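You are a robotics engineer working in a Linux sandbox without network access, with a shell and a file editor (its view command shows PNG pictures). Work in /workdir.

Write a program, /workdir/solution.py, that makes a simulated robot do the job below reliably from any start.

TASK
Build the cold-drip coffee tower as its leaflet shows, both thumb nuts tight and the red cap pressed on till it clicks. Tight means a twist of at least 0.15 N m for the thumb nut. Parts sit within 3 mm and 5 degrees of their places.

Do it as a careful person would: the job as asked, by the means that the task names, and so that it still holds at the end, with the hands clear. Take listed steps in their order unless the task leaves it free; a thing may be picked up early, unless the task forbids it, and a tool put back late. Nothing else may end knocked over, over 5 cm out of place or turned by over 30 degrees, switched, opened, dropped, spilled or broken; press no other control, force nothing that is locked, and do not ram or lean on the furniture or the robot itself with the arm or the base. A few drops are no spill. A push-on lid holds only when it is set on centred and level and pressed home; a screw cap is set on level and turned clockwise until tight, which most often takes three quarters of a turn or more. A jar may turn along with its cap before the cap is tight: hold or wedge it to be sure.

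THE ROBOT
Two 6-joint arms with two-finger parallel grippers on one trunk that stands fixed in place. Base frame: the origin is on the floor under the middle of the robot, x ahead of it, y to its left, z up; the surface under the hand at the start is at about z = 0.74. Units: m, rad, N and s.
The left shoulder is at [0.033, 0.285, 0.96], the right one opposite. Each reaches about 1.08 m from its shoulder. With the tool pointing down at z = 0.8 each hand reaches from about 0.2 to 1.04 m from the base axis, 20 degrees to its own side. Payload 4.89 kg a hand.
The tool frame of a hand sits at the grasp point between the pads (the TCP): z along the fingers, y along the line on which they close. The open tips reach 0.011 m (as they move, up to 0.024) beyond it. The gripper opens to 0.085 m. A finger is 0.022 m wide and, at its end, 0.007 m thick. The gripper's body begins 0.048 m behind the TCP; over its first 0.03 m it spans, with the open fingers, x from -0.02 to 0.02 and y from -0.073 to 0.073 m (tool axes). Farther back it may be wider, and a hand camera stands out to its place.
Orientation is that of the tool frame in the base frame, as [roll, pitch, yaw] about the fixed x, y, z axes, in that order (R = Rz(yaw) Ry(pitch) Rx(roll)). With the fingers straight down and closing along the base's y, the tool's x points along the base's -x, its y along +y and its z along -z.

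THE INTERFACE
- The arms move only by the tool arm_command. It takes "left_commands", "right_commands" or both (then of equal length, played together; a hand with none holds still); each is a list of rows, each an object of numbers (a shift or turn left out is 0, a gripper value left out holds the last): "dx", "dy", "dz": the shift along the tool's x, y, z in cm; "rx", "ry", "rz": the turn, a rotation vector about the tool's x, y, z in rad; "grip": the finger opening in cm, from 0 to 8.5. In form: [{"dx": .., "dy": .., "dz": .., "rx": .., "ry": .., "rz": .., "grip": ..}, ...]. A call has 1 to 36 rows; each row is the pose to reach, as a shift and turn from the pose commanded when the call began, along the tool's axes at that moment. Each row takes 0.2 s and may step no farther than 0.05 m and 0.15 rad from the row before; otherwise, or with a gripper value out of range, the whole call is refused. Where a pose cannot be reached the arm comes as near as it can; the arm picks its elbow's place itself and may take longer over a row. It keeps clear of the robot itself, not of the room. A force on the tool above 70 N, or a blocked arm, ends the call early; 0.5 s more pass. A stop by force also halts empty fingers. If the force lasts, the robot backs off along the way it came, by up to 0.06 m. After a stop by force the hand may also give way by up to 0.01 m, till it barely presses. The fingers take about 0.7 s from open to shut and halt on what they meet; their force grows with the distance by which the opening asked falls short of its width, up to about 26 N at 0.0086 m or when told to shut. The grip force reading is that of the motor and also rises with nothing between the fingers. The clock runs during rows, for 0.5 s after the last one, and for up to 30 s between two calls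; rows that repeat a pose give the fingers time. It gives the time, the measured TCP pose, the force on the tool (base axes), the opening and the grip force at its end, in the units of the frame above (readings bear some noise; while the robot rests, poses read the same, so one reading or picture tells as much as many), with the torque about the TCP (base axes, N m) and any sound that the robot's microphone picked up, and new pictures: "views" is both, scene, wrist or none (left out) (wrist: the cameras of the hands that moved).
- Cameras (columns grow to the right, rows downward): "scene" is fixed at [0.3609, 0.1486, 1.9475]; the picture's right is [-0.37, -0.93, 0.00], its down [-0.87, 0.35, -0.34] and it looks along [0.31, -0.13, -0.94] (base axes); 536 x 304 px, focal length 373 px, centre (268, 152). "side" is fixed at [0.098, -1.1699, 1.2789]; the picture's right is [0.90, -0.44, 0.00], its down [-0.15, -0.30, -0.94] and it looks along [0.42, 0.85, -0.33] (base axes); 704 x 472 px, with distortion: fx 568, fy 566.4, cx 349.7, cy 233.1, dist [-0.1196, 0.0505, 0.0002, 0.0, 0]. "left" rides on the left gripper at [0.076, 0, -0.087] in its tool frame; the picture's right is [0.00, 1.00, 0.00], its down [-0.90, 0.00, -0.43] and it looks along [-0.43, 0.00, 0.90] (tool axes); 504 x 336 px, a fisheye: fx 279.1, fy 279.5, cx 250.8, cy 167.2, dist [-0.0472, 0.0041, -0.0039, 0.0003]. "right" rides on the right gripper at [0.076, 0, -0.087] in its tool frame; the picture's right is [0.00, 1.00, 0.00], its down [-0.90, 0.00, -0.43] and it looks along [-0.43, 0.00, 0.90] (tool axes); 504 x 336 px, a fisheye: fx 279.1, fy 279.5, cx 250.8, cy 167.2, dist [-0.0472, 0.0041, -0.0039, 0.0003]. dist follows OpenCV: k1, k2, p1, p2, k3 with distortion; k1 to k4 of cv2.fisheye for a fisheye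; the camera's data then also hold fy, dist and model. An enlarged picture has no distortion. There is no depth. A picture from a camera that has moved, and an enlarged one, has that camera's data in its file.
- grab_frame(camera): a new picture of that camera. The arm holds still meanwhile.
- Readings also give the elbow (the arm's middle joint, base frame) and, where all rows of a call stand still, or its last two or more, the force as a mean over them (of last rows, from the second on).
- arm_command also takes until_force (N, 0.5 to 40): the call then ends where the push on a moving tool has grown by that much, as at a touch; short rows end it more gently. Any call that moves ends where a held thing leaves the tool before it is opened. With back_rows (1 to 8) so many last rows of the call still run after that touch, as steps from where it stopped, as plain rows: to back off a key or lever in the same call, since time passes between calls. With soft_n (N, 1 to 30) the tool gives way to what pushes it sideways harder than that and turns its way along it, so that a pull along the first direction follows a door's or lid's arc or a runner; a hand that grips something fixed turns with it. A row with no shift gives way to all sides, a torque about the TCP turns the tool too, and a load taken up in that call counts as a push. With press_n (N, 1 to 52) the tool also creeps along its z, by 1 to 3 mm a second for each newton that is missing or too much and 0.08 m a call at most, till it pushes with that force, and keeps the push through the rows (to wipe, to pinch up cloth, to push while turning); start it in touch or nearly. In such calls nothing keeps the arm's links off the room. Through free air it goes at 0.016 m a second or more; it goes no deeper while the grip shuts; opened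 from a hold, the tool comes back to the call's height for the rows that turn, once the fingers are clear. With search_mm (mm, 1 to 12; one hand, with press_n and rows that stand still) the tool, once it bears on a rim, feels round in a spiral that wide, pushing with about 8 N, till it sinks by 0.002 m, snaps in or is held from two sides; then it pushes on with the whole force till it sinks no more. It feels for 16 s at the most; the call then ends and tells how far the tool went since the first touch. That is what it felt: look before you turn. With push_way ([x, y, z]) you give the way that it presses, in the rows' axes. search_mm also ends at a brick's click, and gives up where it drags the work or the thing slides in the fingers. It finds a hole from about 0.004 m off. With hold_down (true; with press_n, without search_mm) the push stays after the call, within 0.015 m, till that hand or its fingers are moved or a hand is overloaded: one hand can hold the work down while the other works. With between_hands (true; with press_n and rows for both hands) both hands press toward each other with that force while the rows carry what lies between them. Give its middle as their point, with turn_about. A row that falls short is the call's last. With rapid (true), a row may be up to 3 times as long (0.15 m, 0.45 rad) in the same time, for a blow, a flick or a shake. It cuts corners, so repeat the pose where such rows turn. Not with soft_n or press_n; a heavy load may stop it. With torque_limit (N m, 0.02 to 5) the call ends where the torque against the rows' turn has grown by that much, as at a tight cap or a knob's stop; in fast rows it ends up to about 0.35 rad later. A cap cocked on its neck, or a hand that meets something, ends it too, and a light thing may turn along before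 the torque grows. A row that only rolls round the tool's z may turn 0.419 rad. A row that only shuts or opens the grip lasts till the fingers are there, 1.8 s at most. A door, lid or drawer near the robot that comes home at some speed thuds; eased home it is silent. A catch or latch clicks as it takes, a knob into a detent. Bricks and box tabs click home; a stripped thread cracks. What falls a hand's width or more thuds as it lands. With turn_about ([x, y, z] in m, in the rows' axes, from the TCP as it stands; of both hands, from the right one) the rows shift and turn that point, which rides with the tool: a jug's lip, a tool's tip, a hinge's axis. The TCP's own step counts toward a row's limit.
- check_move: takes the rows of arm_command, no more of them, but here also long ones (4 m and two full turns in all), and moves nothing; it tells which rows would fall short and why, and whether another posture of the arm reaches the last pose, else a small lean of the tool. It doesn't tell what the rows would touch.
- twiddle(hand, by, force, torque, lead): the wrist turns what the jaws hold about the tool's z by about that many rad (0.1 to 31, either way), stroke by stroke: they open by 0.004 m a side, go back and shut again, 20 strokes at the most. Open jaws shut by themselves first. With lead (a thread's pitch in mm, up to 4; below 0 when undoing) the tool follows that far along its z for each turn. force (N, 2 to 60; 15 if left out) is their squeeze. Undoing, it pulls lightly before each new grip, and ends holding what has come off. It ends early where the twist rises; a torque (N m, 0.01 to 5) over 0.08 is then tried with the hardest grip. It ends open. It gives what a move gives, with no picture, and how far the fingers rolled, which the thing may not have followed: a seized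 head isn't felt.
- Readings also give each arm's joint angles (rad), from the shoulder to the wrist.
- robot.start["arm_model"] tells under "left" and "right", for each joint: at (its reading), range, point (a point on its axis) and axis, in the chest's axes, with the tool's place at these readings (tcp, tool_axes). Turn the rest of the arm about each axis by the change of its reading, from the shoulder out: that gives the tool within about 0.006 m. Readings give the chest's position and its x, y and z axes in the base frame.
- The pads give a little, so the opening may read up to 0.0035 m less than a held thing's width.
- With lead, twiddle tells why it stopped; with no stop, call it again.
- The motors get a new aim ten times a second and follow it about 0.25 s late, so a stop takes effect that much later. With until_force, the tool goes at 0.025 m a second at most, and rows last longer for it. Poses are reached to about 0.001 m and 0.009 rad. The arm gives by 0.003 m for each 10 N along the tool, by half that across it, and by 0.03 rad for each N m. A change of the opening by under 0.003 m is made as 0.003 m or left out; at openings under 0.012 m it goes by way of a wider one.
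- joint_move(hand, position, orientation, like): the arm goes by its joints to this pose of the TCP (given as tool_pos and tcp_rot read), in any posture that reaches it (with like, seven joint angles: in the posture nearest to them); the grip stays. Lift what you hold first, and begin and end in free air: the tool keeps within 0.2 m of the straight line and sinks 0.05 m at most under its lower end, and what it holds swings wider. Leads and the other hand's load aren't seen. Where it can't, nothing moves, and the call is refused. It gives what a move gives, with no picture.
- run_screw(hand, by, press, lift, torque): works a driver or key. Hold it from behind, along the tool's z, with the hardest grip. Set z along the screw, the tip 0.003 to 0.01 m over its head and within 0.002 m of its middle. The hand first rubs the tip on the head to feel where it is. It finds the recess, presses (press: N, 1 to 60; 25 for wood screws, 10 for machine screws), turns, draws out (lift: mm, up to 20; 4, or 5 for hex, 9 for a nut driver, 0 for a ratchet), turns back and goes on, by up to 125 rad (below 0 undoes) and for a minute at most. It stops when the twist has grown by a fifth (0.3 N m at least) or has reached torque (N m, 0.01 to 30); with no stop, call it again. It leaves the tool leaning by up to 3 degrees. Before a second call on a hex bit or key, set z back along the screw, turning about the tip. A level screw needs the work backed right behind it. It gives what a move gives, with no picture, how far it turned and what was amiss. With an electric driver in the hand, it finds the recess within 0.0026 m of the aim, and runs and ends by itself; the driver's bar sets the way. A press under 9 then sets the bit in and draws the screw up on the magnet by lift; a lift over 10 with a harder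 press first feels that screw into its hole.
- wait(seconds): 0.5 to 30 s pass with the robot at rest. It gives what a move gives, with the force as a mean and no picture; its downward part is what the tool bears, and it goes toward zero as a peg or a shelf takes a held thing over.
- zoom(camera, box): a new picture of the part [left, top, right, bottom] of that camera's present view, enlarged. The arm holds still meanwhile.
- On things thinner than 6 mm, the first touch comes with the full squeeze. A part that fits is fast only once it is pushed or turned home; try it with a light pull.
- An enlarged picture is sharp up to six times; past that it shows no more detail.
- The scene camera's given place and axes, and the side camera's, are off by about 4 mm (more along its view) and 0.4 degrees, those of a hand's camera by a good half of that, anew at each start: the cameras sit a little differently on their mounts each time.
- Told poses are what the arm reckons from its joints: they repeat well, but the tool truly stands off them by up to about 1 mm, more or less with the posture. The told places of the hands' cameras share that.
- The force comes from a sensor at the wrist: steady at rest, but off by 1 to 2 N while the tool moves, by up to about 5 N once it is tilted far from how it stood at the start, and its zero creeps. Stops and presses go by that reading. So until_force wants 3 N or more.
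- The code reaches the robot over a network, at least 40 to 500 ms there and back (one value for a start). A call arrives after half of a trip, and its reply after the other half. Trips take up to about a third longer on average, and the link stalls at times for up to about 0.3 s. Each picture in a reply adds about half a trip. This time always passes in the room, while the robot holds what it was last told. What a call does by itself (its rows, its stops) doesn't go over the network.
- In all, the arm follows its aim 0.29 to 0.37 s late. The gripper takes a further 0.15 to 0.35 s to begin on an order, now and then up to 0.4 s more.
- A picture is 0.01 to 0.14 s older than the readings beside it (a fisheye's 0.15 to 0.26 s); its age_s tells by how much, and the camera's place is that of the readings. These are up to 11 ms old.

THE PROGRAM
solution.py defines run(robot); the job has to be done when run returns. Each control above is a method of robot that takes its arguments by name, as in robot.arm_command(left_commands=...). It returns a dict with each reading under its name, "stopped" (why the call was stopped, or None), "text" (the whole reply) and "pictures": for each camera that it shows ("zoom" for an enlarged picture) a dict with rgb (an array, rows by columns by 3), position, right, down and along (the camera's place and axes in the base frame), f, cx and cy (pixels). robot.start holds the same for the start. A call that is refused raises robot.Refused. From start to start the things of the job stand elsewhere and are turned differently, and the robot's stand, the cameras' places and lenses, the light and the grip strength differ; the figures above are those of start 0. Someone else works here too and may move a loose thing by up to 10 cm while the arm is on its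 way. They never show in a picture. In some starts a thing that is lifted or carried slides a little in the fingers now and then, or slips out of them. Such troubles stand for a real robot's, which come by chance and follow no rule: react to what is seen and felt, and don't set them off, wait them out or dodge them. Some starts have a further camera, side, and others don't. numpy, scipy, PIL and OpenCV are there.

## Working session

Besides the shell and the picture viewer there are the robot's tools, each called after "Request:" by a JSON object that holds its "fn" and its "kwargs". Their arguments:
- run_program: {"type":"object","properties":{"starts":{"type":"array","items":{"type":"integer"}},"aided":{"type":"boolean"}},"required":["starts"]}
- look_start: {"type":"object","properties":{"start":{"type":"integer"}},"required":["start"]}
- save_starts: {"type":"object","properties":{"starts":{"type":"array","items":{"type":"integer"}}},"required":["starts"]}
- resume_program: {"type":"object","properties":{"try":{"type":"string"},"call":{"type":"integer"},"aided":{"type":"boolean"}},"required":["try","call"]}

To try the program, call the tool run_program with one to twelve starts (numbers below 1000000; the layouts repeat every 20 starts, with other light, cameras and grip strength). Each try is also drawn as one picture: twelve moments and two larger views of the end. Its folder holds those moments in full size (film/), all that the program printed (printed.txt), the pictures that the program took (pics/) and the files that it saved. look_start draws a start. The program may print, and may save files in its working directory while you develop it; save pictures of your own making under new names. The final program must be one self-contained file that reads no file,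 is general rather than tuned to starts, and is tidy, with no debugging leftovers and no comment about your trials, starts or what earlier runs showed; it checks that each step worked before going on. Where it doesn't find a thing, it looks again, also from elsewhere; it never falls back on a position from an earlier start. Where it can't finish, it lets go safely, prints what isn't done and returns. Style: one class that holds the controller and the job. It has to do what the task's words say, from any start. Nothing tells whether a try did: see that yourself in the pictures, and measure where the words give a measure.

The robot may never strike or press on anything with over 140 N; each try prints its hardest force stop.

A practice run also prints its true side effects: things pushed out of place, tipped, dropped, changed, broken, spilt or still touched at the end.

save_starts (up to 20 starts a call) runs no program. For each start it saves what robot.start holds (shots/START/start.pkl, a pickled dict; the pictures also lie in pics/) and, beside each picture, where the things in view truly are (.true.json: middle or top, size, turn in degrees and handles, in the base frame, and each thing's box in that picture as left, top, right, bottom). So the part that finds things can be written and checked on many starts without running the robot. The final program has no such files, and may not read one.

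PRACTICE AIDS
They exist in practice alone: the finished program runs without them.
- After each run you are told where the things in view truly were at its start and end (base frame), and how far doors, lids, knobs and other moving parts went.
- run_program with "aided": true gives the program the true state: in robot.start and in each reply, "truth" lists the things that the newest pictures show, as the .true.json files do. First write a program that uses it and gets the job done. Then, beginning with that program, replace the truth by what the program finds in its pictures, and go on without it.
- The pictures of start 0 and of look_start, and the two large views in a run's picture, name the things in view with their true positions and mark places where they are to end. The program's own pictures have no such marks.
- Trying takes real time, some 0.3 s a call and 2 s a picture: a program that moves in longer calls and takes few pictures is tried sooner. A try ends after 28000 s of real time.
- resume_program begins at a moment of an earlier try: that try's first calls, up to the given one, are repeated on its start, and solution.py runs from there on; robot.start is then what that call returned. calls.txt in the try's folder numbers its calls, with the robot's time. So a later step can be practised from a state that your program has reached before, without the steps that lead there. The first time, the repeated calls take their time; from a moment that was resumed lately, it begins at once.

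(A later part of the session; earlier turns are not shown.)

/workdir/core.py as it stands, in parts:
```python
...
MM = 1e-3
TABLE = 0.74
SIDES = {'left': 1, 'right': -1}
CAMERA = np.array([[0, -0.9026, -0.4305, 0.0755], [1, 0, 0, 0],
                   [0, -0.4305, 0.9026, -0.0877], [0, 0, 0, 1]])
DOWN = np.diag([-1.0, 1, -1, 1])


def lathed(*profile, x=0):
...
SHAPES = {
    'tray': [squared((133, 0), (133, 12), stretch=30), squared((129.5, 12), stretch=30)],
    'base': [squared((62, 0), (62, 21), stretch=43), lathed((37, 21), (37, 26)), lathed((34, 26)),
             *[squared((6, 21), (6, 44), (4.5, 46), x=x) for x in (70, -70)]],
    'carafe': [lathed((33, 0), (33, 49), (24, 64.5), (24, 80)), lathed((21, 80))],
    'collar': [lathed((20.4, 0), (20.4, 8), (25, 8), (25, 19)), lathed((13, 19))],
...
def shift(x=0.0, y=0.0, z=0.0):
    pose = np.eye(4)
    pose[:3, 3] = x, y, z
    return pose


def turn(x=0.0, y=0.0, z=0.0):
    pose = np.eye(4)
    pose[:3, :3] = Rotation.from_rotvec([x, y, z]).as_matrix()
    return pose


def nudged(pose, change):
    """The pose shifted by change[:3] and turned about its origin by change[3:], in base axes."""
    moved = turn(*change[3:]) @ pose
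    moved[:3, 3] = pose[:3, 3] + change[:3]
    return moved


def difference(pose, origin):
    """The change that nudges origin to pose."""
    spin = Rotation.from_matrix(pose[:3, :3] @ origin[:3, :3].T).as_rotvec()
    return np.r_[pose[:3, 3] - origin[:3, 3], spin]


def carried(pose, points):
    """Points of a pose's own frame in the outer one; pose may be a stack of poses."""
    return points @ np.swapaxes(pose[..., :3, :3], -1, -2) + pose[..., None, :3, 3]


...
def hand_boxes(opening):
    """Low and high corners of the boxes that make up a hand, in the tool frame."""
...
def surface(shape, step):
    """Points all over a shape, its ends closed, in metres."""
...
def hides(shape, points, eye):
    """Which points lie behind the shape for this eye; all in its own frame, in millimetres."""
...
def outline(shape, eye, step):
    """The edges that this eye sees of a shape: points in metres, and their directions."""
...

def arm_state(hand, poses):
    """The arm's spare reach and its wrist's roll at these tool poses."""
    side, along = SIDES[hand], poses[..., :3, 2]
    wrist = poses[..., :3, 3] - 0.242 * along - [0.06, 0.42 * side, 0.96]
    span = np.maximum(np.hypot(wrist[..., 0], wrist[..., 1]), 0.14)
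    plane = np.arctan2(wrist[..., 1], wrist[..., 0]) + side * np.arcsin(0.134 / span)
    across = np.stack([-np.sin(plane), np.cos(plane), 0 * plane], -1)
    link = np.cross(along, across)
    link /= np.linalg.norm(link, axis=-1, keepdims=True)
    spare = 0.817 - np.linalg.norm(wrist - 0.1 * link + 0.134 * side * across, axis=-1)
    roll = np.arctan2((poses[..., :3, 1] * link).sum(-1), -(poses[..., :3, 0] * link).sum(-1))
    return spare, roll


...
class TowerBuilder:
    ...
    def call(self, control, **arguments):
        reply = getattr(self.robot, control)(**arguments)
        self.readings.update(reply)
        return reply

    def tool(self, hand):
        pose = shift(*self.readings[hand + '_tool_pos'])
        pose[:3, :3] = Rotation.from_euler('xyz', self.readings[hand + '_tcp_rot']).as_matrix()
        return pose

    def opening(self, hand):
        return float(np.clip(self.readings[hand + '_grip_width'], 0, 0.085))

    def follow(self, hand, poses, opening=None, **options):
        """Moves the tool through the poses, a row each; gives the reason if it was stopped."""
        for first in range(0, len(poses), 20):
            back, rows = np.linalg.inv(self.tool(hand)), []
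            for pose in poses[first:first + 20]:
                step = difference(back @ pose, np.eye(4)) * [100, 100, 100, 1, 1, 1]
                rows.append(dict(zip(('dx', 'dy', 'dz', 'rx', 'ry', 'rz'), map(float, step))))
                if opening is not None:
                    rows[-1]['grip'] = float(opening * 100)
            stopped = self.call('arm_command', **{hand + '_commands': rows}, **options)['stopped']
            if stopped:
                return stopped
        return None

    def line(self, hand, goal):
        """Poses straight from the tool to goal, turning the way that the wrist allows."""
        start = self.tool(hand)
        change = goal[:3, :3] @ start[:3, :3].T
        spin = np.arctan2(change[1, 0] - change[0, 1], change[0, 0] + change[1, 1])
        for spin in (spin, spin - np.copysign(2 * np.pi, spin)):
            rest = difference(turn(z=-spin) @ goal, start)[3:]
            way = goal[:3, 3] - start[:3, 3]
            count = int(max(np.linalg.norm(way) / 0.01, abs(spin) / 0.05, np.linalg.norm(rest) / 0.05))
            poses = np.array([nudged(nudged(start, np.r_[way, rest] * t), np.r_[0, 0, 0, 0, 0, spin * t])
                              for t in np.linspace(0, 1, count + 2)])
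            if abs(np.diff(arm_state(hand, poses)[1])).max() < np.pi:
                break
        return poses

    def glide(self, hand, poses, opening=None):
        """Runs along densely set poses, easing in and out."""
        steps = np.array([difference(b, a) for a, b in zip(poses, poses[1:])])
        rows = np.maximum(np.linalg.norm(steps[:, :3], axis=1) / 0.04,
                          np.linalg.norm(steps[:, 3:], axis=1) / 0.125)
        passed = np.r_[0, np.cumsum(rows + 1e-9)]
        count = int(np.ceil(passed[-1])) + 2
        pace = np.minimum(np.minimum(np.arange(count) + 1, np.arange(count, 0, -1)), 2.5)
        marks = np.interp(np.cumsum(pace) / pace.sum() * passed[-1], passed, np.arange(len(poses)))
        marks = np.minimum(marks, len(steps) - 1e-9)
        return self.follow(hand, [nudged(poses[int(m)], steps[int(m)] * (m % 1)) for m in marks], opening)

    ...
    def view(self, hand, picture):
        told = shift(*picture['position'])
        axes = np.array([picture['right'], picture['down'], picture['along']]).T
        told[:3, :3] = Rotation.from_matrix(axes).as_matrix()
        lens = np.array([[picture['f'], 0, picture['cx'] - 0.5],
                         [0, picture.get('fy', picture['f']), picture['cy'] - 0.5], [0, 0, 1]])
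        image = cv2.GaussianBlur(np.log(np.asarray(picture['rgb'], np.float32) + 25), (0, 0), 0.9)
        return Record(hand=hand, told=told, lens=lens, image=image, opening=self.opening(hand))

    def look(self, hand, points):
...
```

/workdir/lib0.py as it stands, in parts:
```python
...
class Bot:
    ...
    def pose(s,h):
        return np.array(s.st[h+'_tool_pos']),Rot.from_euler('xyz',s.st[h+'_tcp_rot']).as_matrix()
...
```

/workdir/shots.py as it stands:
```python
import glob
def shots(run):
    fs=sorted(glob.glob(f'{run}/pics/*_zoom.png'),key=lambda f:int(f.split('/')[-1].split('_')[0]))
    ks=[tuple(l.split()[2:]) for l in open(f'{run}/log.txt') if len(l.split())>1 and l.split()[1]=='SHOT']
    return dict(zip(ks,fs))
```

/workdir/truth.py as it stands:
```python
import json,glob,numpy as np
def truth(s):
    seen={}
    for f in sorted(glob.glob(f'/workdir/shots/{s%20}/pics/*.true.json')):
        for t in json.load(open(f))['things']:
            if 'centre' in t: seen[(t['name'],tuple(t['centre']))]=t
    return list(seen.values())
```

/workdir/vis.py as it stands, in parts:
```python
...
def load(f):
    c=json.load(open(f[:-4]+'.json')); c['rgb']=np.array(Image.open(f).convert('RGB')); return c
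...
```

View /workdir/pics/a.png

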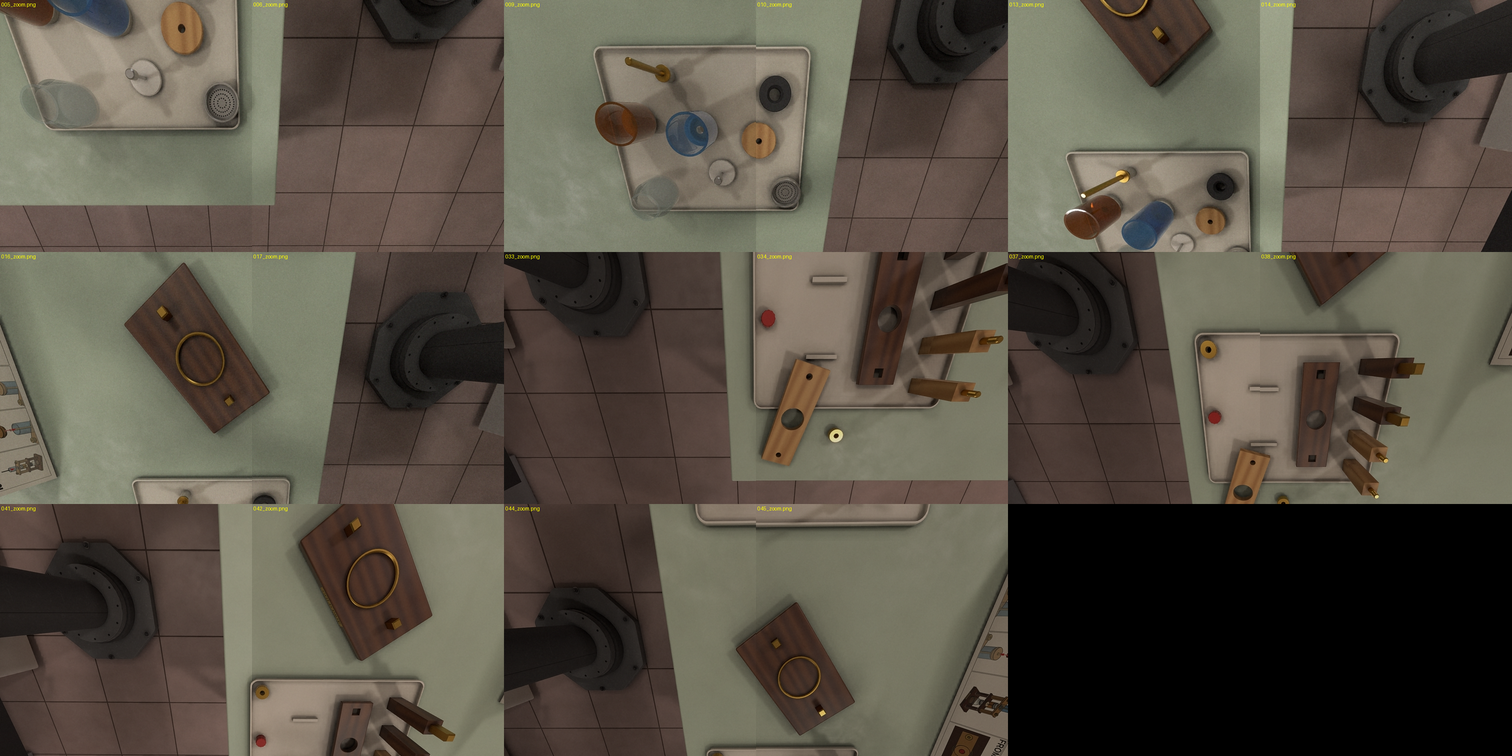

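View /workdir/pics/b.png

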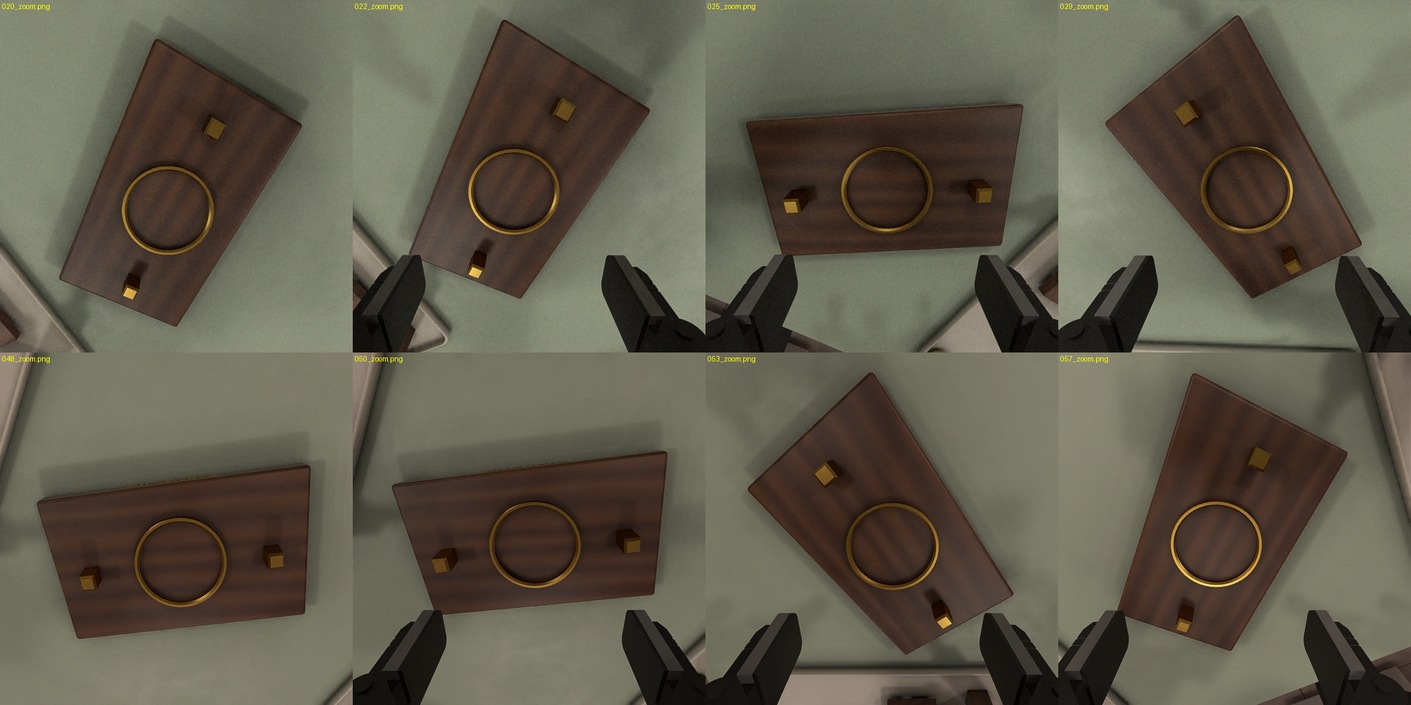

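```bash
cd /workdir && python - <<'E'
s=open('core.py').read()
a=s.index('    def follow(self'); b=s.index('    def glide(self')
s=s[:a]+'''    def follow(self, hand, poses, opening=None, **options):
        """Moves the tool through the poses, a row each; gives the reason if it was stopped."""
        start = self.tool(hand)
        for first in range(0, len(poses), 22):
            back, rows = np.linalg.inv(start), []
            for start in poses[first:first + 22]:
                step = difference(back @ start, np.eye(4)) * [100, 100, 100, 1, 1, 1]
                rows.append(dict(zip(('dx', 'dy', 'dz', 'rx', 'ry', 'rz'), map(float, step))))
                if opening is not None:
                    rows[-1]['grip'] = float(opening * 100)
            stopped = self.call('arm_command', **{hand + '_commands': rows}, **options)['stopped']
            if stopped:
                return stopped
        return None

    def line(self, hand, goal):
        """Poses straight from the tool to goal, rolling the way round that the wrist allows."""
        start = self.tool(hand)
        change = start[:3, :3].T @ goal[:3, :3]
        roll = np.arctan2(change[1, 0] - change[0, 1], change[0, 0] + change[1, 1])
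        way = difference(goal @ turn(z=-roll), start)
        for roll in (roll, roll - np.copysign(2 * np.pi, roll)):
            count = int(max(np.linalg.norm(way[:3]) * 100, np.linalg.norm(way[3:]) * 20, abs(roll) * 20))
            poses = np.array([nudged(start, way * t) @ turn(z=roll * t)
                              for t in np.linspace(0, 1, count + 2)])
            if abs(np.diff(arm_state(hand, poses)[1])).max() < np.pi:
                break
        return poses

'''+s[b:]
s=s.replace("return Record(hand=hand, told=told, lens=lens, image=image, opening=self.opening(hand))",
"return Record(hand=hand, told=told, lens=lens, image=image,\n                      tool=self.tool(hand), opening=self.opening(hand))")
s+='''
    def camera(self, view):
        return view.told @ self.mounts[view.hand]

    def project(self, view, points):
        rays = carried(np.linalg.inv(self.camera(view)), points) @ view.lens.T
        return rays[:, :2] / np.maximum(rays[:, 2:], 1e-6)

    def visible(self, thing, eye, tool, opening, step):
        """The edges of a thing that neither the fingers nor other things hide from the eye."""
        own_eye = carried(np.linalg.inv(thing.pose), eye[None])[0]
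        points, ways = outline(SHAPES[thing.kind], own_eye / MM, step)
        points, ways = carried(thing.pose, points), ways @ thing.pose[:3, :3].T
        local = carried(np.linalg.inv(tool), np.vstack([points, eye]))
        rays = (local[:-1] - local[-1] + 1e-12)[:, None, None]
        crossings = (hand_boxes(opening)[:6] - local[-1]) / rays
        entry, leave = crossings.min(2).max(2), crossings.max(2).min(2)
        hidden = ((entry < leave) & (entry < 0.995) & (leave > 0)).any(1)
        for other in self.things:
            near = np.linalg.norm(other.pose[:2, 3] - thing.pose[:2, 3]) < 0.16
            through_glass = thing.kind in ('filter', 'valve') and 'glass' in other.kind
            if near and other is not thing and other.kind != 'tray' and not through_glass:
                local = carried(np.linalg.inv(other.pose), np.vstack([points, eye])) / MM
                hidden |= hides(SHAPES[other.kind], local[:-1], local[-1])
        return points[~hidden], ways[~hidden]

    def edges(self, view, thing, width):
        """Looks across each edge of the thing in a picture, width pixels to either side.

        Gives how far each edge point moves as the thing is nudged, in pixels, and the offsets
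        and strengths of the picture's own edges there.
        """
        eye = self.camera(view)[:3, 3]
        step = max(0.8, 7 * np.linalg.norm(thing.pose[:3, 3] - eye) / view.lens[0, 0] / MM)
        points, ways = self.visible(thing, eye, view.tool, view.opening, step)
        pixels = self.project(view, points)
        inside = ((pixels > 3) & (pixels < np.array(view.image.shape[1::-1]) - 4)).all(1)
        if inside.sum() < 12:
            return None
        points, ways, pixels = points[inside], ways[inside], pixels[inside]
        slopes = np.stack([self.project(view, points + axis * 1e-4) - pixels for axis in np.eye(3)], 2) / 1e-4
        along = np.einsum('nij,nj->ni', slopes, ways)
        along /= np.linalg.norm(along, axis=1)[:, None] + 1e-9
        across = along[:, ::-1] * [-1, 1]
        motion = np.einsum('ni,nij->nj', across, slopes)
        probes = pixels[:, None] + across[:, None] * np.arange(-width - 1.5, width + 2)[:, None]
        colours = sum(cv2.remap(view.image, (probes + along[:, None] * k).astype(np.float32), None,
                                cv2.INTER_LINEAR, borderMode=cv2.BORDER_REPLICATE) for k in (-3, -1, 1, 3))
        contrast = np.linalg.norm(np.diff(colours / 4, axis=1), axis=2)
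        before, at, after = contrast[:, :-2], contrast[:, 1:-1], contrast[:, 2:]
        strengths = np.clip(1 - view.grain / (at + 1e-9), 0, 1) * (at >= before) * (at > after)
        fraction = 0.5 * (before - after) / np.minimum(before - 2 * at + after, -1e-9)
        offsets = np.arange(-width, width + 1) + np.clip(fraction, -0.5, 0.5)
        return np.c_[motion, np.cross(points - thing.pose[:3, 3], motion)], offsets, strengths

    def fit(self, thing, views, reach, spread):
        """Lays the thing's edges on the pictures, looking up to reach aside of its pose.

        spread tells how far its height and its tilt may be off. Updates the pose and gives the
        share of the edges that the pictures confirm.
        """
        expected = thing.pose
        stiffness = np.array([0.02, 0.02, spread[0], spread[1], spread[1], 0.1]) ** -2.0
        for stage in range(3):
            scale = max(view.lens[0, 0] / np.linalg.norm(view.told[:3, 3] - expected[:3, 3]) for view in views)
            width = int(reach * scale * 1.3) + 4
            found = [edges for edges in (self.edges(view, thing, width) for view in views) if edges]
            if not found:
                thing.pose = expected
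                return 0.0
            motion, offsets, strengths = map(np.vstack, zip(*found))
            change = best_slide(motion, strengths, reach) if stage < 2 else np.zeros(6)
            drift = difference(thing.pose, expected)
            for blur in np.geomspace(max(width / 8, 2), 0.8, 10):
                weights = strengths * np.exp(-0.5 * ((offsets - (motion @ change)[:, None]) / blur) ** 2)
                total = weights.sum(1)
                trust = motion.T * (total / (total + 0.25) * 30 / len(total))
                targets = (weights * offsets).sum(1) / (total + 1e-9)
                change = np.linalg.solve(trust @ motion + np.diag(stiffness), trust @ targets - stiffness * drift)
            thing.pose = nudged(thing.pose, change)
            reach /= 3
        near = abs(offsets - (motion @ change)[:, None]) < 1.3
        return float(np.minimum((strengths * near).max(1) / 0.4, 1).mean())

    # ---- Finding things ----

    def chart(self, views):
        """The edges of the pictures as they would lie on the table, seen from above."""
        layers = []
        for view in views:
            camera = self.camera(view)
            corner = camera[:2, 3] - 0.42
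            plane = np.array([[0, MM, corner[0]], [MM, 0, corner[1]], [0, 0, TABLE], [0, 0, 1]])
            mapping = view.lens @ np.linalg.inv(camera)[:3] @ plane
            flat, seen = (cv2.warpPerspective(image, mapping, (840, 840), flags=cv2.WARP_INVERSE_MAP | cv2.INTER_LINEAR)
                          for image in (view.image, np.ones(view.image.shape[:2], np.float32)))
            seen = cv2.erode(seen, np.ones((7, 7))) > 0.99
            dx, dy = cv2.Sobel(flat, -1, 0, 1), cv2.Sobel(flat, -1, 1, 0)
            power = (dx * dx + dy * dy).sum(2)
            weight = seen / (power + 12 * np.median(power[seen]) + 1e-4)
            layer = np.dstack([(dx * dx - dy * dy).sum(2) * weight, 2 * (dx * dy).sum(2) * weight, seen])
            layers.append((camera[:3, 3], cv2.GaussianBlur(layer.astype(np.float32), (0, 0), 1.0)))
        return Record(views=views, layers=layers, spectra={})

    def spectrum(self, chart, level):
        """The spectrum of all the pictures' edges, taken to lie this many cells above the table."""
        if level not in chart.spectra:
            total = 0
            for eye, layer in chart.layers:
                grow = (eye[2] - TABLE) / (eye[2] - TABLE - level * CELL)
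                start = ((CORNER - eye[:2]) * grow + 0.42) / MM
                mapping = np.array([[grow * CELL / MM, 0, start[1]], [0, grow * CELL / MM, start[0]]])
                total = total + cv2.warpAffine(layer, mapping, CELLS[::-1], flags=cv2.WARP_INVERSE_MAP | cv2.INTER_LINEAR)
            chart.spectra[level] = fft.fft2((total[..., 0] + 1j * total[..., 1]) / np.maximum(total[..., 2], 1))
        return chart.spectra[level]

    def guesses(self, chart, kind, rests, count):
        """The poses at which a shape's edges best match the chart, from its resting poses."""
        best, choice = np.zeros(CELLS), np.zeros(CELLS, int)
        for number, rest in enumerate(rests):
            points, ways = outline(SHAPES[kind], np.linalg.inv(rest)[:3, 2] * 2000 + [0.1, 0, 0], 1.0)
            points, ways = carried(rest, points), ways @ rest[:3, :3].T
            cells = np.rint((points - [0, 0, TABLE]) / CELL).astype(int)
            cells[:, 2] = cells[:, 2] // 2 * 2
            normals = (ways[:, 1] - 1j * ways[:, 0]) ** 2
            total = 0
            for level in np.unique(cells[abs(normals) > 0.5, 2]):
                stencil, here = np.zeros(CELLS, np.complex64), cells[:, 2] == level
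                np.add.at(stencil, tuple(cells[here, :2].T), normals[here])
                total = total + self.spectrum(chart, level) * fft.fft2(stencil).conj()
            match = fft.ifft2(total).real / abs(normals).sum()
            choice[match > best] = number
            best = np.maximum(best, match)
        peaks = np.argwhere(best == ndimage.maximum_filter(best, 9))
        peaks = peaks[np.argsort(-best[tuple(peaks.T)])[:count]]
        return [(best[tuple(peak)], shift(*(CORNER + peak * CELL)) @ rests[choice[tuple(peak)]]) for peak in peaks]
'''
s=s.replace("DOWN = np.diag([-1.0, 1, -1, 1])\n","DOWN = np.diag([-1.0, 1, -1, 1])\nCELL, CELLS, CORNER = 0.002, (384, 720), np.array([0.34, -0.68])\n")
s=s.replace("def arm_state(",'''def best_slide(motion, strengths, reach):
    """The level shift within reach that lays most edge points on edges of the pictures."""
    width = strengths.shape[1] // 2
    pixels = max(1.5, width / 20)
    blurred = ndimage.gaussian_filter1d(np.pad(strengths, ((0, 0), (1, 1))), 0.6 * pixels, axis=1)
    blurred[:, [0, -1]] = 0
    count = int(reach * np.percentile(abs(motion[:, :2]), 90) / pixels) + 1
    slides = np.stack(np.meshgrid(*[np.linspace(-reach, reach, 2 * count + 1)] * 2), -1).reshape(-1, 2)
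    columns = np.clip(np.rint(slides @ motion[:, :2].T).astype(int) + width + 1, 0, 2 * width + 2)
    return np.r_[slides[blurred[np.arange(len(blurred)), columns].sum(1).argmax()], 0, 0, 0, 0]


def arm_state(''',1)
s=s.replace("        return Record(hand=hand, told=told, lens=lens, image=image,","        grain = 2.2 * np.percentile(np.linalg.norm(np.diff(cv2.blur(image, (1, 7)), axis=1), axis=2), 40) + 0.001\n        return Record(hand=hand, told=told, lens=lens, image=image, grain=grain,")
open('core.py','w').write(s)
E
cat > off.py <<'E'
import json,time,sys,numpy as np
from PIL import Image
from core import *
from shots import shots
from truth import truth
np.set_printoptions(precision=2,suppress=True,linewidth=200)
NAMES={'drip tower base':'base','small carafe':'carafe','drip collar':'collar','amber grounds glass':'amber glass','stone filter':'filter','drip spreader':'spreader','blue water glass':'blue glass','drip valve':'valve','tank lid':'lid','thumb nut':'nut'}
def bot(cls=TowerBuilder): return cls(Record(start={}))
def loadview(b,hand,f,opening=0.085):
    c=json.load(open(f[:-4]+'.json')); c['rgb']=np.array(Image.open(f).convert('RGB'))
    told=shift(*c['position']); told[:3,:3]=Rotation.from_matrix(np.array([c['right'],c['down'],c['along']]).T).as_matrix()
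    T=told@np.linalg.inv(CAMERA)
    b.readings.update({hand+'_tool_pos':T[:3,3],hand+'_tcp_rot':Rotation.from_matrix(T[:3,:3]).as_euler('xyz'),hand+'_grip_width':opening})
    v=b.view(hand,c); v.rgb=c['rgb']; return v
def true_things(s):
    return [Record(kind=NAMES.get(t['name'],t['name']),pose=shift(*t['centre'][:2],t['centre'][2]-t['size'][2]/2)@turn(z=np.radians(t['yaw'])),tilt=t['tilt']) for t in truth(s)]
def overlay(b,v,things,k=2,col=(0,255,0)):
    im=cv2.resize(v.rgb,None,fx=k,fy=k,interpolation=cv2.INTER_CUBIC)
    for t in things:
        eye=b.camera(v)[:3,3]; P,_=b.visible(t,eye,v.tool,v.opening,max(.8,7*np.linalg.norm(t.pose[:3,3]-eye)/v.lens[0,0]/MM))
        if len(P):
            for u in np.clip(b.project(v,P),-50,2000): cv2.circle(im,tuple(int(x) for x in((u+.5)*k-.5)*16),14,col,-1,cv2.LINE_AA,4)
    return im
E
cat > t1.py <<'E'
from off import *
for s in map(int,sys.argv[1:]):
    b=bot(); S=shots(f'runs/010_start{s}'); V=[loadview(b,k[0],f) for k,f in S.items() if k[1]=='survey']
    t0=time.time(); ch=b.chart(V); T=true_things(s); print('start',s,'chart',round(time.time()-t0,1))
    for kind in SHAPES:
        t0=time.time()
        yaws=[0] if SHAPES[kind][0].round else np.radians(np.arange(0,180,2) if SHAPES[kind][0].stretch else np.arange(0,90,8))
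        z={'tray':0,'base':0,'dark shelf':.010,'pale shelf':.010}.get(kind,.003)
        G=b.guesses(ch,kind,[shift(z=TABLE+z)@turn(z=y) for y in yaws],5)
        tr=[t for t in T if t.kind==kind]
        print(f'  {kind:12s}',round(time.time()-t0,1),' '.join(f"{sc:.2f}{'*' if any(np.linalg.norm(t.pose[:2,3]-P[:2,3])<.008 for t in tr) else ' '}" for sc,P in G))
E
python t1.py 0 15 6
```

```text
start 0 chart 1.2
  tray         0.9 0.68  0.63  0.44  0.42  0.41 
  base         1.6 0.70* 0.30  0.26  0.25  0.24 
  carafe       0.2 0.47  0.41  0.33  0.26  0.26*
  collar       0.0 0.62  0.60  0.57* 0.45  0.44 
  lower post   0.3 0.38* 0.35* 0.28  0.26  0.25 
  dark shelf   0.6 0.54  0.49* 0.31  0.30  0.29 
  amber glass  0.1 0.61* 0.47  0.31  0.31  0.31 
  filter       0.2 0.59* 0.59  0.48  0.43  0.38 
  spreader     0.0 0.74  0.68* 0.50  0.49  0.49 
  upper post   0.3 0.40* 0.36* 0.34  0.32  0.29 
  pale shelf   0.6 0.61* 0.47  0.32  0.31  0.31 
  nut          0.1 0.65  0.61* 0.61  0.51  0.48 
  blue glass   0.0 0.63* 0.54  0.30  0.30  0.28 
  valve        0.2 0.53* 0.43  0.42  0.41  0.41 
  lid          0.0 0.63  0.62  0.55* 0.47  0.46 
  cap          0.0 0.62  0.45  0.43  0.42  0.40 
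start 15 chart 1.1
  tray         0.8 0.65  0.62  0.42  0.39  0.38 
  base         1.5 0.71* 0.24  0.23  0.22  0.21 
  carafe       0.1 0.50  0.33  0.29  0.26  0.24 
  collar       0.0 0.66* 0.59  0.49  0.38  0.36 
  lower post   0.3 0.40* 0.29* 0.26  0.25  0.23 
  dark shelf   0.5 0.62  0.58* 0.33  0.33  0.30 
  amber glass  0.1 0.63* 0.41  0.32  0.31  0.30 
  filter       0.2 0.56* 0.47  0.43  0.40  0.34 
  spreader     0.0 0.66  0.62* 0.48  0.46  0.45 
  upper post   0.2 0.37* 0.36* 0.33  0.28  0.27 
  pale shelf   0.6 0.71* 0.55  0.35  0.34  0.31 
  nut          0.1 0.74* 0.70  0.63  0.43  0.38 
  blue glass   0.0 0.53* 0.44  0.34  0.31  0.29 
  valve        0.2 0.60  0.52* 0.47  0.37  0.36 
  lid          0.0 0.61  0.59* 0.51  0.45  0.43 
  cap          0.0 0.69  0.54  0.53  0.46  0.45 
start 6 chart 1.0
  tray         0.8 0.62  0.62  0.46  0.41  0.38 
  base         1.5 0.70* 0.24  0.24  0.20  0.20 
  carafe       0.1 0.45  0.30  0.27  0.24  0.24 
  collar       0.0 0.59* 0.54  0.43  0.38  0.34 
  lower post   0.2 0.37* 0.34* 0.25  0.25  0.24 
  dark shelf   0.5 0.59  0.53* 0.33  0.33  0.32 
  amber glass  0.1 0.59* 0.35  0.27  0.26  0.24 
  filter       0.2 0.53* 0.45  0.40  0.34  0.33 
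  spreader     0.0 0.69  0.57* 0.45  0.42  0.41 
  upper post   0.2 0.50* 0.41* 0.36  0.34  0.32 
  pale shelf   0.5 0.63* 0.52  0.36  0.35  0.35 
  nut          0.1 0.76  0.64* 0.62  0.43  0.37 
  blue glass   0.0 0.53* 0.48  0.30  0.29  0.25 
  valve        0.2 0.62* 0.51  0.49  0.42  0.37 
  lid          0.0 0.60  0.53  0.50* 0.41  0.41 
  cap          0.0 0.65  0.55  0.47  0.43  0.41 
```

```bash
cd /workdir && cat > t2.py <<'E'
from off import *
import collections,pickle
C=collections.defaultdict(list);Q=collections.defaultdict(list); REF=[]
def colour(b,v,P):
    u=np.rint(b.project(v,P)).astype(int); ok=((u>=0)&(u<504)).all(1)
    return np.median(v.image[u[ok,1],u[ok,0]],0) if ok.mean()>.7 else None
def feat(c): return np.array([c[0]-c[1],c[2]-c[1],c.mean()])
for s in (0,1,4,6,8,10,13,15,18):
    b=bot(); S=shots(f'runs/010_start{s}'); V=[loadview(b,k[0],f) for k,f in S.items() if k[1]=='survey']
    T=true_things(s); ch=b.chart(V)
    trays=[P for sc,P in b.guesses(ch,'tray',[shift(z=TABLE)@turn(z=y) for y in np.radians(np.arange(-10,11,2))],2)]
    ref={}
    for h,sg in SIDES.items():
        P=carried(max(trays,key=lambda p:p[1,3]*sg),surface(SHAPES['tray'],10)); cs=[]
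        for v in V:
            if v.hand==h:
                u=np.rint(b.project(v,P)).astype(int); ok=((u>=0)&(u<504)).all(1)
                if ok.mean()>.1: cs.append(feat(np.median(v.image[u[ok,1],u[ok,0]],0)))
        ref[h]=np.median(cs,0); REF.append(np.r_[ref[h],np.ptp(cs,axis=0)])
    for kind in('nut','cap'):
        for sc,P in b.guesses(ch,kind,[shift(z=.743)],4):
            cs=[feat(c)-ref[v.hand] for v in V for c in [colour(b,v,carried(P,surface(SHAPES[kind],3)))] if c is not None]
            if kind=='cap' and cs and np.median(cs,0)[0]>.5: T.append(Record(kind='cap',pose=P))
    for t in T:
        P=carried(t.pose,surface(SHAPES[t.kind],4)); vs=[(v,colour(b,v,P)) for v in V]; vs=[(v,c) for v,c in vs if c is not None]
        if not vs: print('unseen',s,t.kind); continue
        C[t.kind].append(np.median([feat(c)-ref[v.hand] for v,c in vs],0))
        t0=time.time(); q=[b.fit(Record(kind=t.kind,pose=t.pose),[v],.008,(.002,.02)) for v,c in vs]
        Q[t.kind].append((np.mean(q),max(q),len(q),time.time()-t0))
print(np.array(REF).min(0),np.array(REF).max(0))
for k in C: c=np.array(C[k]);q=np.array(Q[k]); print(f'{k:12s}',len(c),c.mean(0),c.min(0),c.max(0),'q',q.min(0)[:3],q.mean(0))
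E
python t2.py
```

```text
unseen 0 blue glass
unseen 8 blue glass
[ 0.   -0.18  4.8   0.03  0.01  0.08] [ 0.19 -0.07  5.07  0.13  0.13  0.63]
base         9 [ 0.14 -0.05 -0.55] [ 0.11 -0.07 -0.65] [ 0.17 -0.04 -0.49] q [0.71 0.72 2.  ] [0.77 0.8  2.78 0.05]
carafe       9 [-0.05  0.02 -0.08] [-0.08  0.01 -0.12] [-0.04  0.02 -0.05] q [0.59 0.61 1.  ] [0.68 0.7  2.   0.01]
collar       9 [-0.03  0.07 -0.85] [-0.05  0.06 -0.9 ] [-0.02  0.08 -0.79] q [0.89 0.92 1.  ] [0.94 0.96 2.22 0.02]
lower post   18 [ 0.09 -0.12 -0.61] [ 0.01 -0.2  -0.75] [ 0.17 -0.02 -0.37] q [0.88 0.89 2.  ] [0.94 0.96 2.28 0.02]
upper post   18 [ 0.13 -0.21 -0.36] [ 0.08 -0.24 -0.53] [ 0.17 -0.16 -0.2 ] q [0.89 0.89 1.  ] [0.94 0.96 1.94 0.02]
dark shelf   9 [ 0.11 -0.03 -0.45] [ 0.07 -0.05 -0.55] [ 0.17 -0.01 -0.38] q [0.79 0.8  1.  ] [0.87 0.89 1.89 0.02]
pale shelf   9 [ 0.16 -0.21 -0.1 ] [ 0.14 -0.22 -0.17] [ 0.18 -0.2  -0.03] q [0.66 0.67 1.  ] [0.78 0.8  1.89 0.02]
amber glass  9 [ 0.24 -0.14 -0.53] [ 0.16 -0.23 -0.59] [ 0.29 -0.08 -0.4 ] q [0.85 0.86 1.  ] [0.92 0.95 2.22 0.01]
filter       9 [-0.01  0.02  0.02] [-0.02  0.01 -0.06] [0.   0.03 0.08] q [0.86 0.87 2.  ] [0.92 0.95 2.22 0.01]
spreader     9 [-0.01  0.02 -0.18] [-0.03  0.02 -0.38] [-0.    0.03  0.08] q [0.63 0.66 2.  ] [0.78 0.85 2.11 0.01]
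valve        9 [ 0.13 -0.34 -0.4 ] [ 0.1  -0.44 -0.44] [ 0.15 -0.28 -0.34] q [0.87 0.87 2.  ] [0.9  0.94 2.33 0.01]
lid          9 [ 0.19 -0.24 -0.21] [ 0.16 -0.27 -0.26] [ 0.2  -0.22 -0.16] q [0.77 0.85 2.  ] [0.83 0.88 2.56 0.01]
nut          9 [ 0.11 -0.44 -0.41] [ 0.05 -0.48 -0.65] [ 0.15 -0.35 -0.09] q [0.63 0.67 2.  ] [0.8  0.85 3.   0.01]
blue glass   7 [-0.17  0.2  -0.31] [-0.23  0.17 -0.4 ] [-0.12  0.24 -0.2 ] q [0.89 0.91 1.  ] [0.94 0.96 1.86 0.01]
cap          8 [ 0.66  0.05 -0.42] [ 0.58  0.02 -0.49] [ 0.7   0.07 -0.3 ] q [0.84 0.92 2.  ] [0.93 0.96 2.38 0.01]
```

```bash
cd /workdir && cat >> core.py <<'E'

    def solve_mount(self, hand, views, base):
        """Finds how the hand's camera truly sits, from pictures of the base; gives the misfit."""
        marks = np.array([(x, y, 0.022) for x in (-0.08, 0, 0.08) for y in (-0.05, 0.05)])
        seen = []
        for view in views:
            alone = Record(kind='base', pose=base.pose)
            if self.fit(alone, [view], 0.014, (0.005, 0.02)) < 0.5:
                return np.inf
            seen.append(carried(np.linalg.inv(self.camera(view)) @ alone.pose, marks))

        def misfit(values):
            mount, pose = nudged(np.eye(4), values[:6]), nudged(base.pose, values[6:])
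            rays = [carried(np.linalg.inv(view.told @ mount) @ pose, marks) for view in views]
            errors = [(a[:, :2] / a[:, 2:] - b[:, :2] / b[:, 2:]) * a[:, 2:] / 0.0004 for a, b in zip(rays, seen)]
            return np.r_[np.ravel(errors), values / np.r_[[0.003] * 3, [0.005] * 3, 1, 1, 1e-5, 1e-4, 1e-4, 1]]

        best = optimize.least_squares(misfit, np.zeros(12), x_scale=0.001)
        self.mounts[hand], base.pose = nudged(np.eye(4), best.x[:6]), nudged(base.pose, best.x[6:])
        return 0.0004 * np.sqrt(np.mean(best.fun[:-12] ** 2))
E
cat > dims2.py <<'E'
from off import *
import core
def dimfit(b,kind,obs,fixed=(),iters=3,width=5,free_pose=True):
    """obs: list of (view, thing); adjusts radii/heights of SHAPES[kind]"""
    sh=SHAPES[kind]
    for it in range(iters):
        names=sorted({('r',i,r) for i,p in enumerate(sh) for r,z in p.profile}|{('z',0,z) for p in sh for r,z in p.profile})
        n=len(names); H=np.zeros((n,n)); g=np.zeros(n); sup={}
        for bb,v,t in obs:
            keep={}
            orig=bb.project
            def spy(view,P):
                keep['P']=P; return orig(view,P)
            bb.project=spy; e=bb.edges(v,t,width); del bb.project
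            if e is None: continue
            J,off,wt=e; P=keep['P']-[0,0,1e-4]; loc=carried(np.linalg.inv(t.pose),P)/MM; gl=J[:,:3]@t.pose[:3,:3]*MM
            D=np.zeros((len(P),n)); lab=[]
            for a,q in enumerate(loc):
                best=None
                for i,p in enumerate(sh):
                    w=q[:2]-[p.x,0]; ext=abs(w)-[p.stretch,0]
                    r=np.hypot(*w) if p.round else ext.max(); rad=w/r if p.round else np.sign(w)*(ext>ext.max()-1e-3)
                    pr=p.profile
                    for j in range(len(pr)):
                        k=min(j+1,len(pr)-1); d=pr[k]-pr[j]; u=np.clip(((r,q[2])-pr[j])@d/(d@d+1e-9),0,1); dist=np.hypot(*(pr[j]+u*d-(r,q[2])))
                        if best is None or dist<best[0]-1e-6: best=(dist,i,j,k,u,rad)
                _,i,j,k,u,rad=best
                for m,f in((j,1-u),(k,u)):
                    D[a,names.index(('r',i,sh[i].profile[m,0]))]+=f*gl[a,:2]@rad; D[a,names.index(('z',0,sh[i].profile[m,1]))]+=f*gl[a,2]
                lab.append((i,j if u<1e-3 else k if u>1-1e-3 else j+.5))
            blur=[2.5,1.5,1.0,1.0,1.0][it]; w=wt*np.exp(-.5*(off/blur)**2); tot=w.sum(1); y=(w*off).sum(1)/(tot+1e-9); c=tot/(tot+.25)*30/len(y)
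            for l,x in zip(lab,np.minimum((wt*(abs(off)<1.3)).max(1)/.4,1)): sup.setdefault(l,[]).append(x)
            A=np.c_[D,J]; M=(A.T*c)@A; r=(A.T*c)@y; M[n:,n:]+=np.diag(np.array([.002,.002,t.zs,t.ts,t.ts,.02])**-2.)
            Ki=np.linalg.inv(M[n:,n:]); H+=M[:n,:n]-M[:n,n:]@Ki@M[n:,:n]; g+=r[:n]-M[:n,n:]@Ki@r[n:]
        d=np.linalg.solve(H+np.diag([1e8 if (nm[0],nm[2]) in fixed else 2 for nm in names]),g)*(1.5 if it<iters-1 else 1)
        new={nm:round(nm[2]+x,2) for nm,x in zip(names,d)}
        for i,p in enumerate(sh): p.profile=np.array([(new['r',i,r],new['z',0,z]) for r,z in p.profile])
        qs=[bb.fit(t,[v],.0015,(t.zs,t.ts)) for bb,v,t in obs]
    print(kind,[p.profile.tolist() for p in sh],'q',round(np.mean(qs),2)); print('   support',{k:round(float(np.mean(x)),2) for k,x in sorted(sup.items())})
E
cat > t3.py <<'E'
from dims2 import *
data=[]
for s in (0,1,6,8,10,13,15,18):
    b=bot(); S=shots(f'runs/010_start{s}')
    for h in SIDES: data.append((s,b,h,[loadview(b,h,f) for k,f in S.items() if k[1]=='cal' and k[0]==h],[t for t in true_things(s) if t.kind=='base'][0]))
for rnd in range(3):
    obs=[]
    for s,b,h,V,base in data:
        base.pose[2,3]=TABLE; e=b.solve_mount(h,V,base); m=difference(b.mounts[h],np.eye(4))
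        if rnd==2: print(s,h,round(e*1e3,2),m[:3]*1e3,m[3:]*1e3,base.pose[:2,3]*1e3)
        for v in V:
            t=Record(kind='base',pose=base.pose,zs=.0004,ts=.003); b.fit(t,[v],.003,(t.zs,t.ts)); obs.append((b,v,t))
    dimfit(None,'base',obs[::2],{('z',0)})
b,v,t=obs[10]; b2,v2,t2=obs[21]
Image.fromarray(np.hstack([overlay(b,v,[t],3)[300:1100,200:1000],overlay(b2,v2,[t2],3)[300:1100,600:1400]])).save('pics/a.png')
E
python t3.py
```

```text
base [[[61.46, 0.0], [61.46, 21.89]], [[37.31, 21.89], [37.31, 25.1]], [[34.66, 25.1]], [[5.62, 21.89], [5.62, 43.11], [4.57, 47.41]], [[5.79, 21.89], [5.79, 43.11], [4.67, 47.41]]] q 0.83
   support {(0, 0): 1.0, (0, 0.5): 0.96, (0, 1): 0.98, (1, 0): 0.91, (1, 0.5): 0.86, (1, 1): 0.75, (2, 0): 0.88, (3, 0): 0.67, (3, 0.5): 0.46, (3, 1): 0.6, (3, 1.5): 0.51, (3, 2): 0.6, (4, 0): 0.6, (4, 0.5): 0.44, (4, 1): 0.61, (4, 1.5): 0.54, (4, 2): 0.57}
base [[[61.27, 0.0], [61.27, 21.99]], [[37.33, 21.99], [37.33, 24.98]], [[34.73, 24.98]], [[5.53, 21.99], [5.53, 42.83], [4.53, 47.68]], [[5.68, 21.99], [5.68, 42.83], [4.62, 47.68]]] q 0.83
   support {(0, 0): 0.99, (0, 0.5): 0.98, (0, 1): 0.97, (1, 0): 0.94, (1, 1): 0.76, (2, 0): 0.88, (3, 0): 0.75, (3, 0.5): 0.47, (3, 1): 0.57, (3, 1.5): 0.57, (3, 2): 0.59, (4, 0): 0.64, (4, 0.5): 0.43, (4, 1): 0.62, (4, 1.5): 0.53, (4, 2): 0.57}
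0 left 0.13 [ 1.47 -2.08  1.44] [-1.32  0.04 -0.39] [616.17 105.73]
0 right 0.13 [-0.18 -0.42  1.97] [-2.04 -1.13 -0.5 ] [615.34 106.08]
1 left 0.21 [-1.41 -2.65  1.99] [-1.13  2.6   1.32] [664.18  -7.46]
1 right 0.25 [-1.24 -1.92  4.51] [-0.32 -4.1  -1.5 ] [663.36  -6.78]
6 left 0.14 [1.08 2.14 1.63] [ 0.98 -3.67 -1.8 ] [736.85  74.22]
6 right 0.11 [ 1.75 -1.24  0.56] [-5.02  1.06  0.07] [737.61  74.75]
8 left 0.19 [-0.44  0.43  1.86] [ 1.19 -0.8  -0.23] [665.95  97.48]
8 right 0.17 [-0.98  0.12  2.35] [1.54 0.75 0.78] [664.75  98.28]
10 left 0.23 [-0.95  0.92  3.13] [ 4.1  -6.64 -2.84] [698.76  22.59]
10 right 0.2 [-0.51  0.58  2.49] [-1.97 -0.42 -0.08] [699.62  23.13]
13 left 0.25 [-1.28  0.3  -0.63] [ 5.33 -2.86 -0.96] [572.27 111.13]
13 right 0.17 [ 0.13  0.7  -2.69] [0.48 0.59 0.17] [572.34 112.52]
15 left 0.17 [-1.23 -0.54  0.03] [-0.42  0.79  0.75] [839.01  23.81]
15 right 0.18 [ 1.12 -3.23 -1.37] [-2.48 -0.86 -0.56] [839.51  23.56]
18 left 0.15 [ 0.8   1.16 -0.4 ] [-5.75 -4.72 -2.55] [629.62 119.1 ]
18 right 0.1 [-0.94 -1.85  1.43] [0.41 2.68 1.58] [629.83 117.97]
base [[[61.19, 0.0], [61.19, 21.88]], [[37.32, 21.88], [37.32, 24.87]], [[34.72, 24.87]], [[5.51, 21.88], [5.51, 42.62], [4.54, 47.68]], [[5.65, 21.88], [5.65, 42.62], [4.63, 47.68]]] q 0.83
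   support {(0, 0): 0.99, (0, 0.5): 0.96, (0, 1): 0.96, (1, 0): 0.93, (1, 1): 0.76, (2, 0): 0.89, (3, 0): 0.75, (3, 0.5): 0.49, (3, 1): 0.56, (3, 1.5): 0.59, (3, 2): 0.6, (4, 0): 0.64, (4, 0.5): 0.44, (4, 1): 0.62, (4, 1.5): 0.51, (4, 2): 0.55}
```

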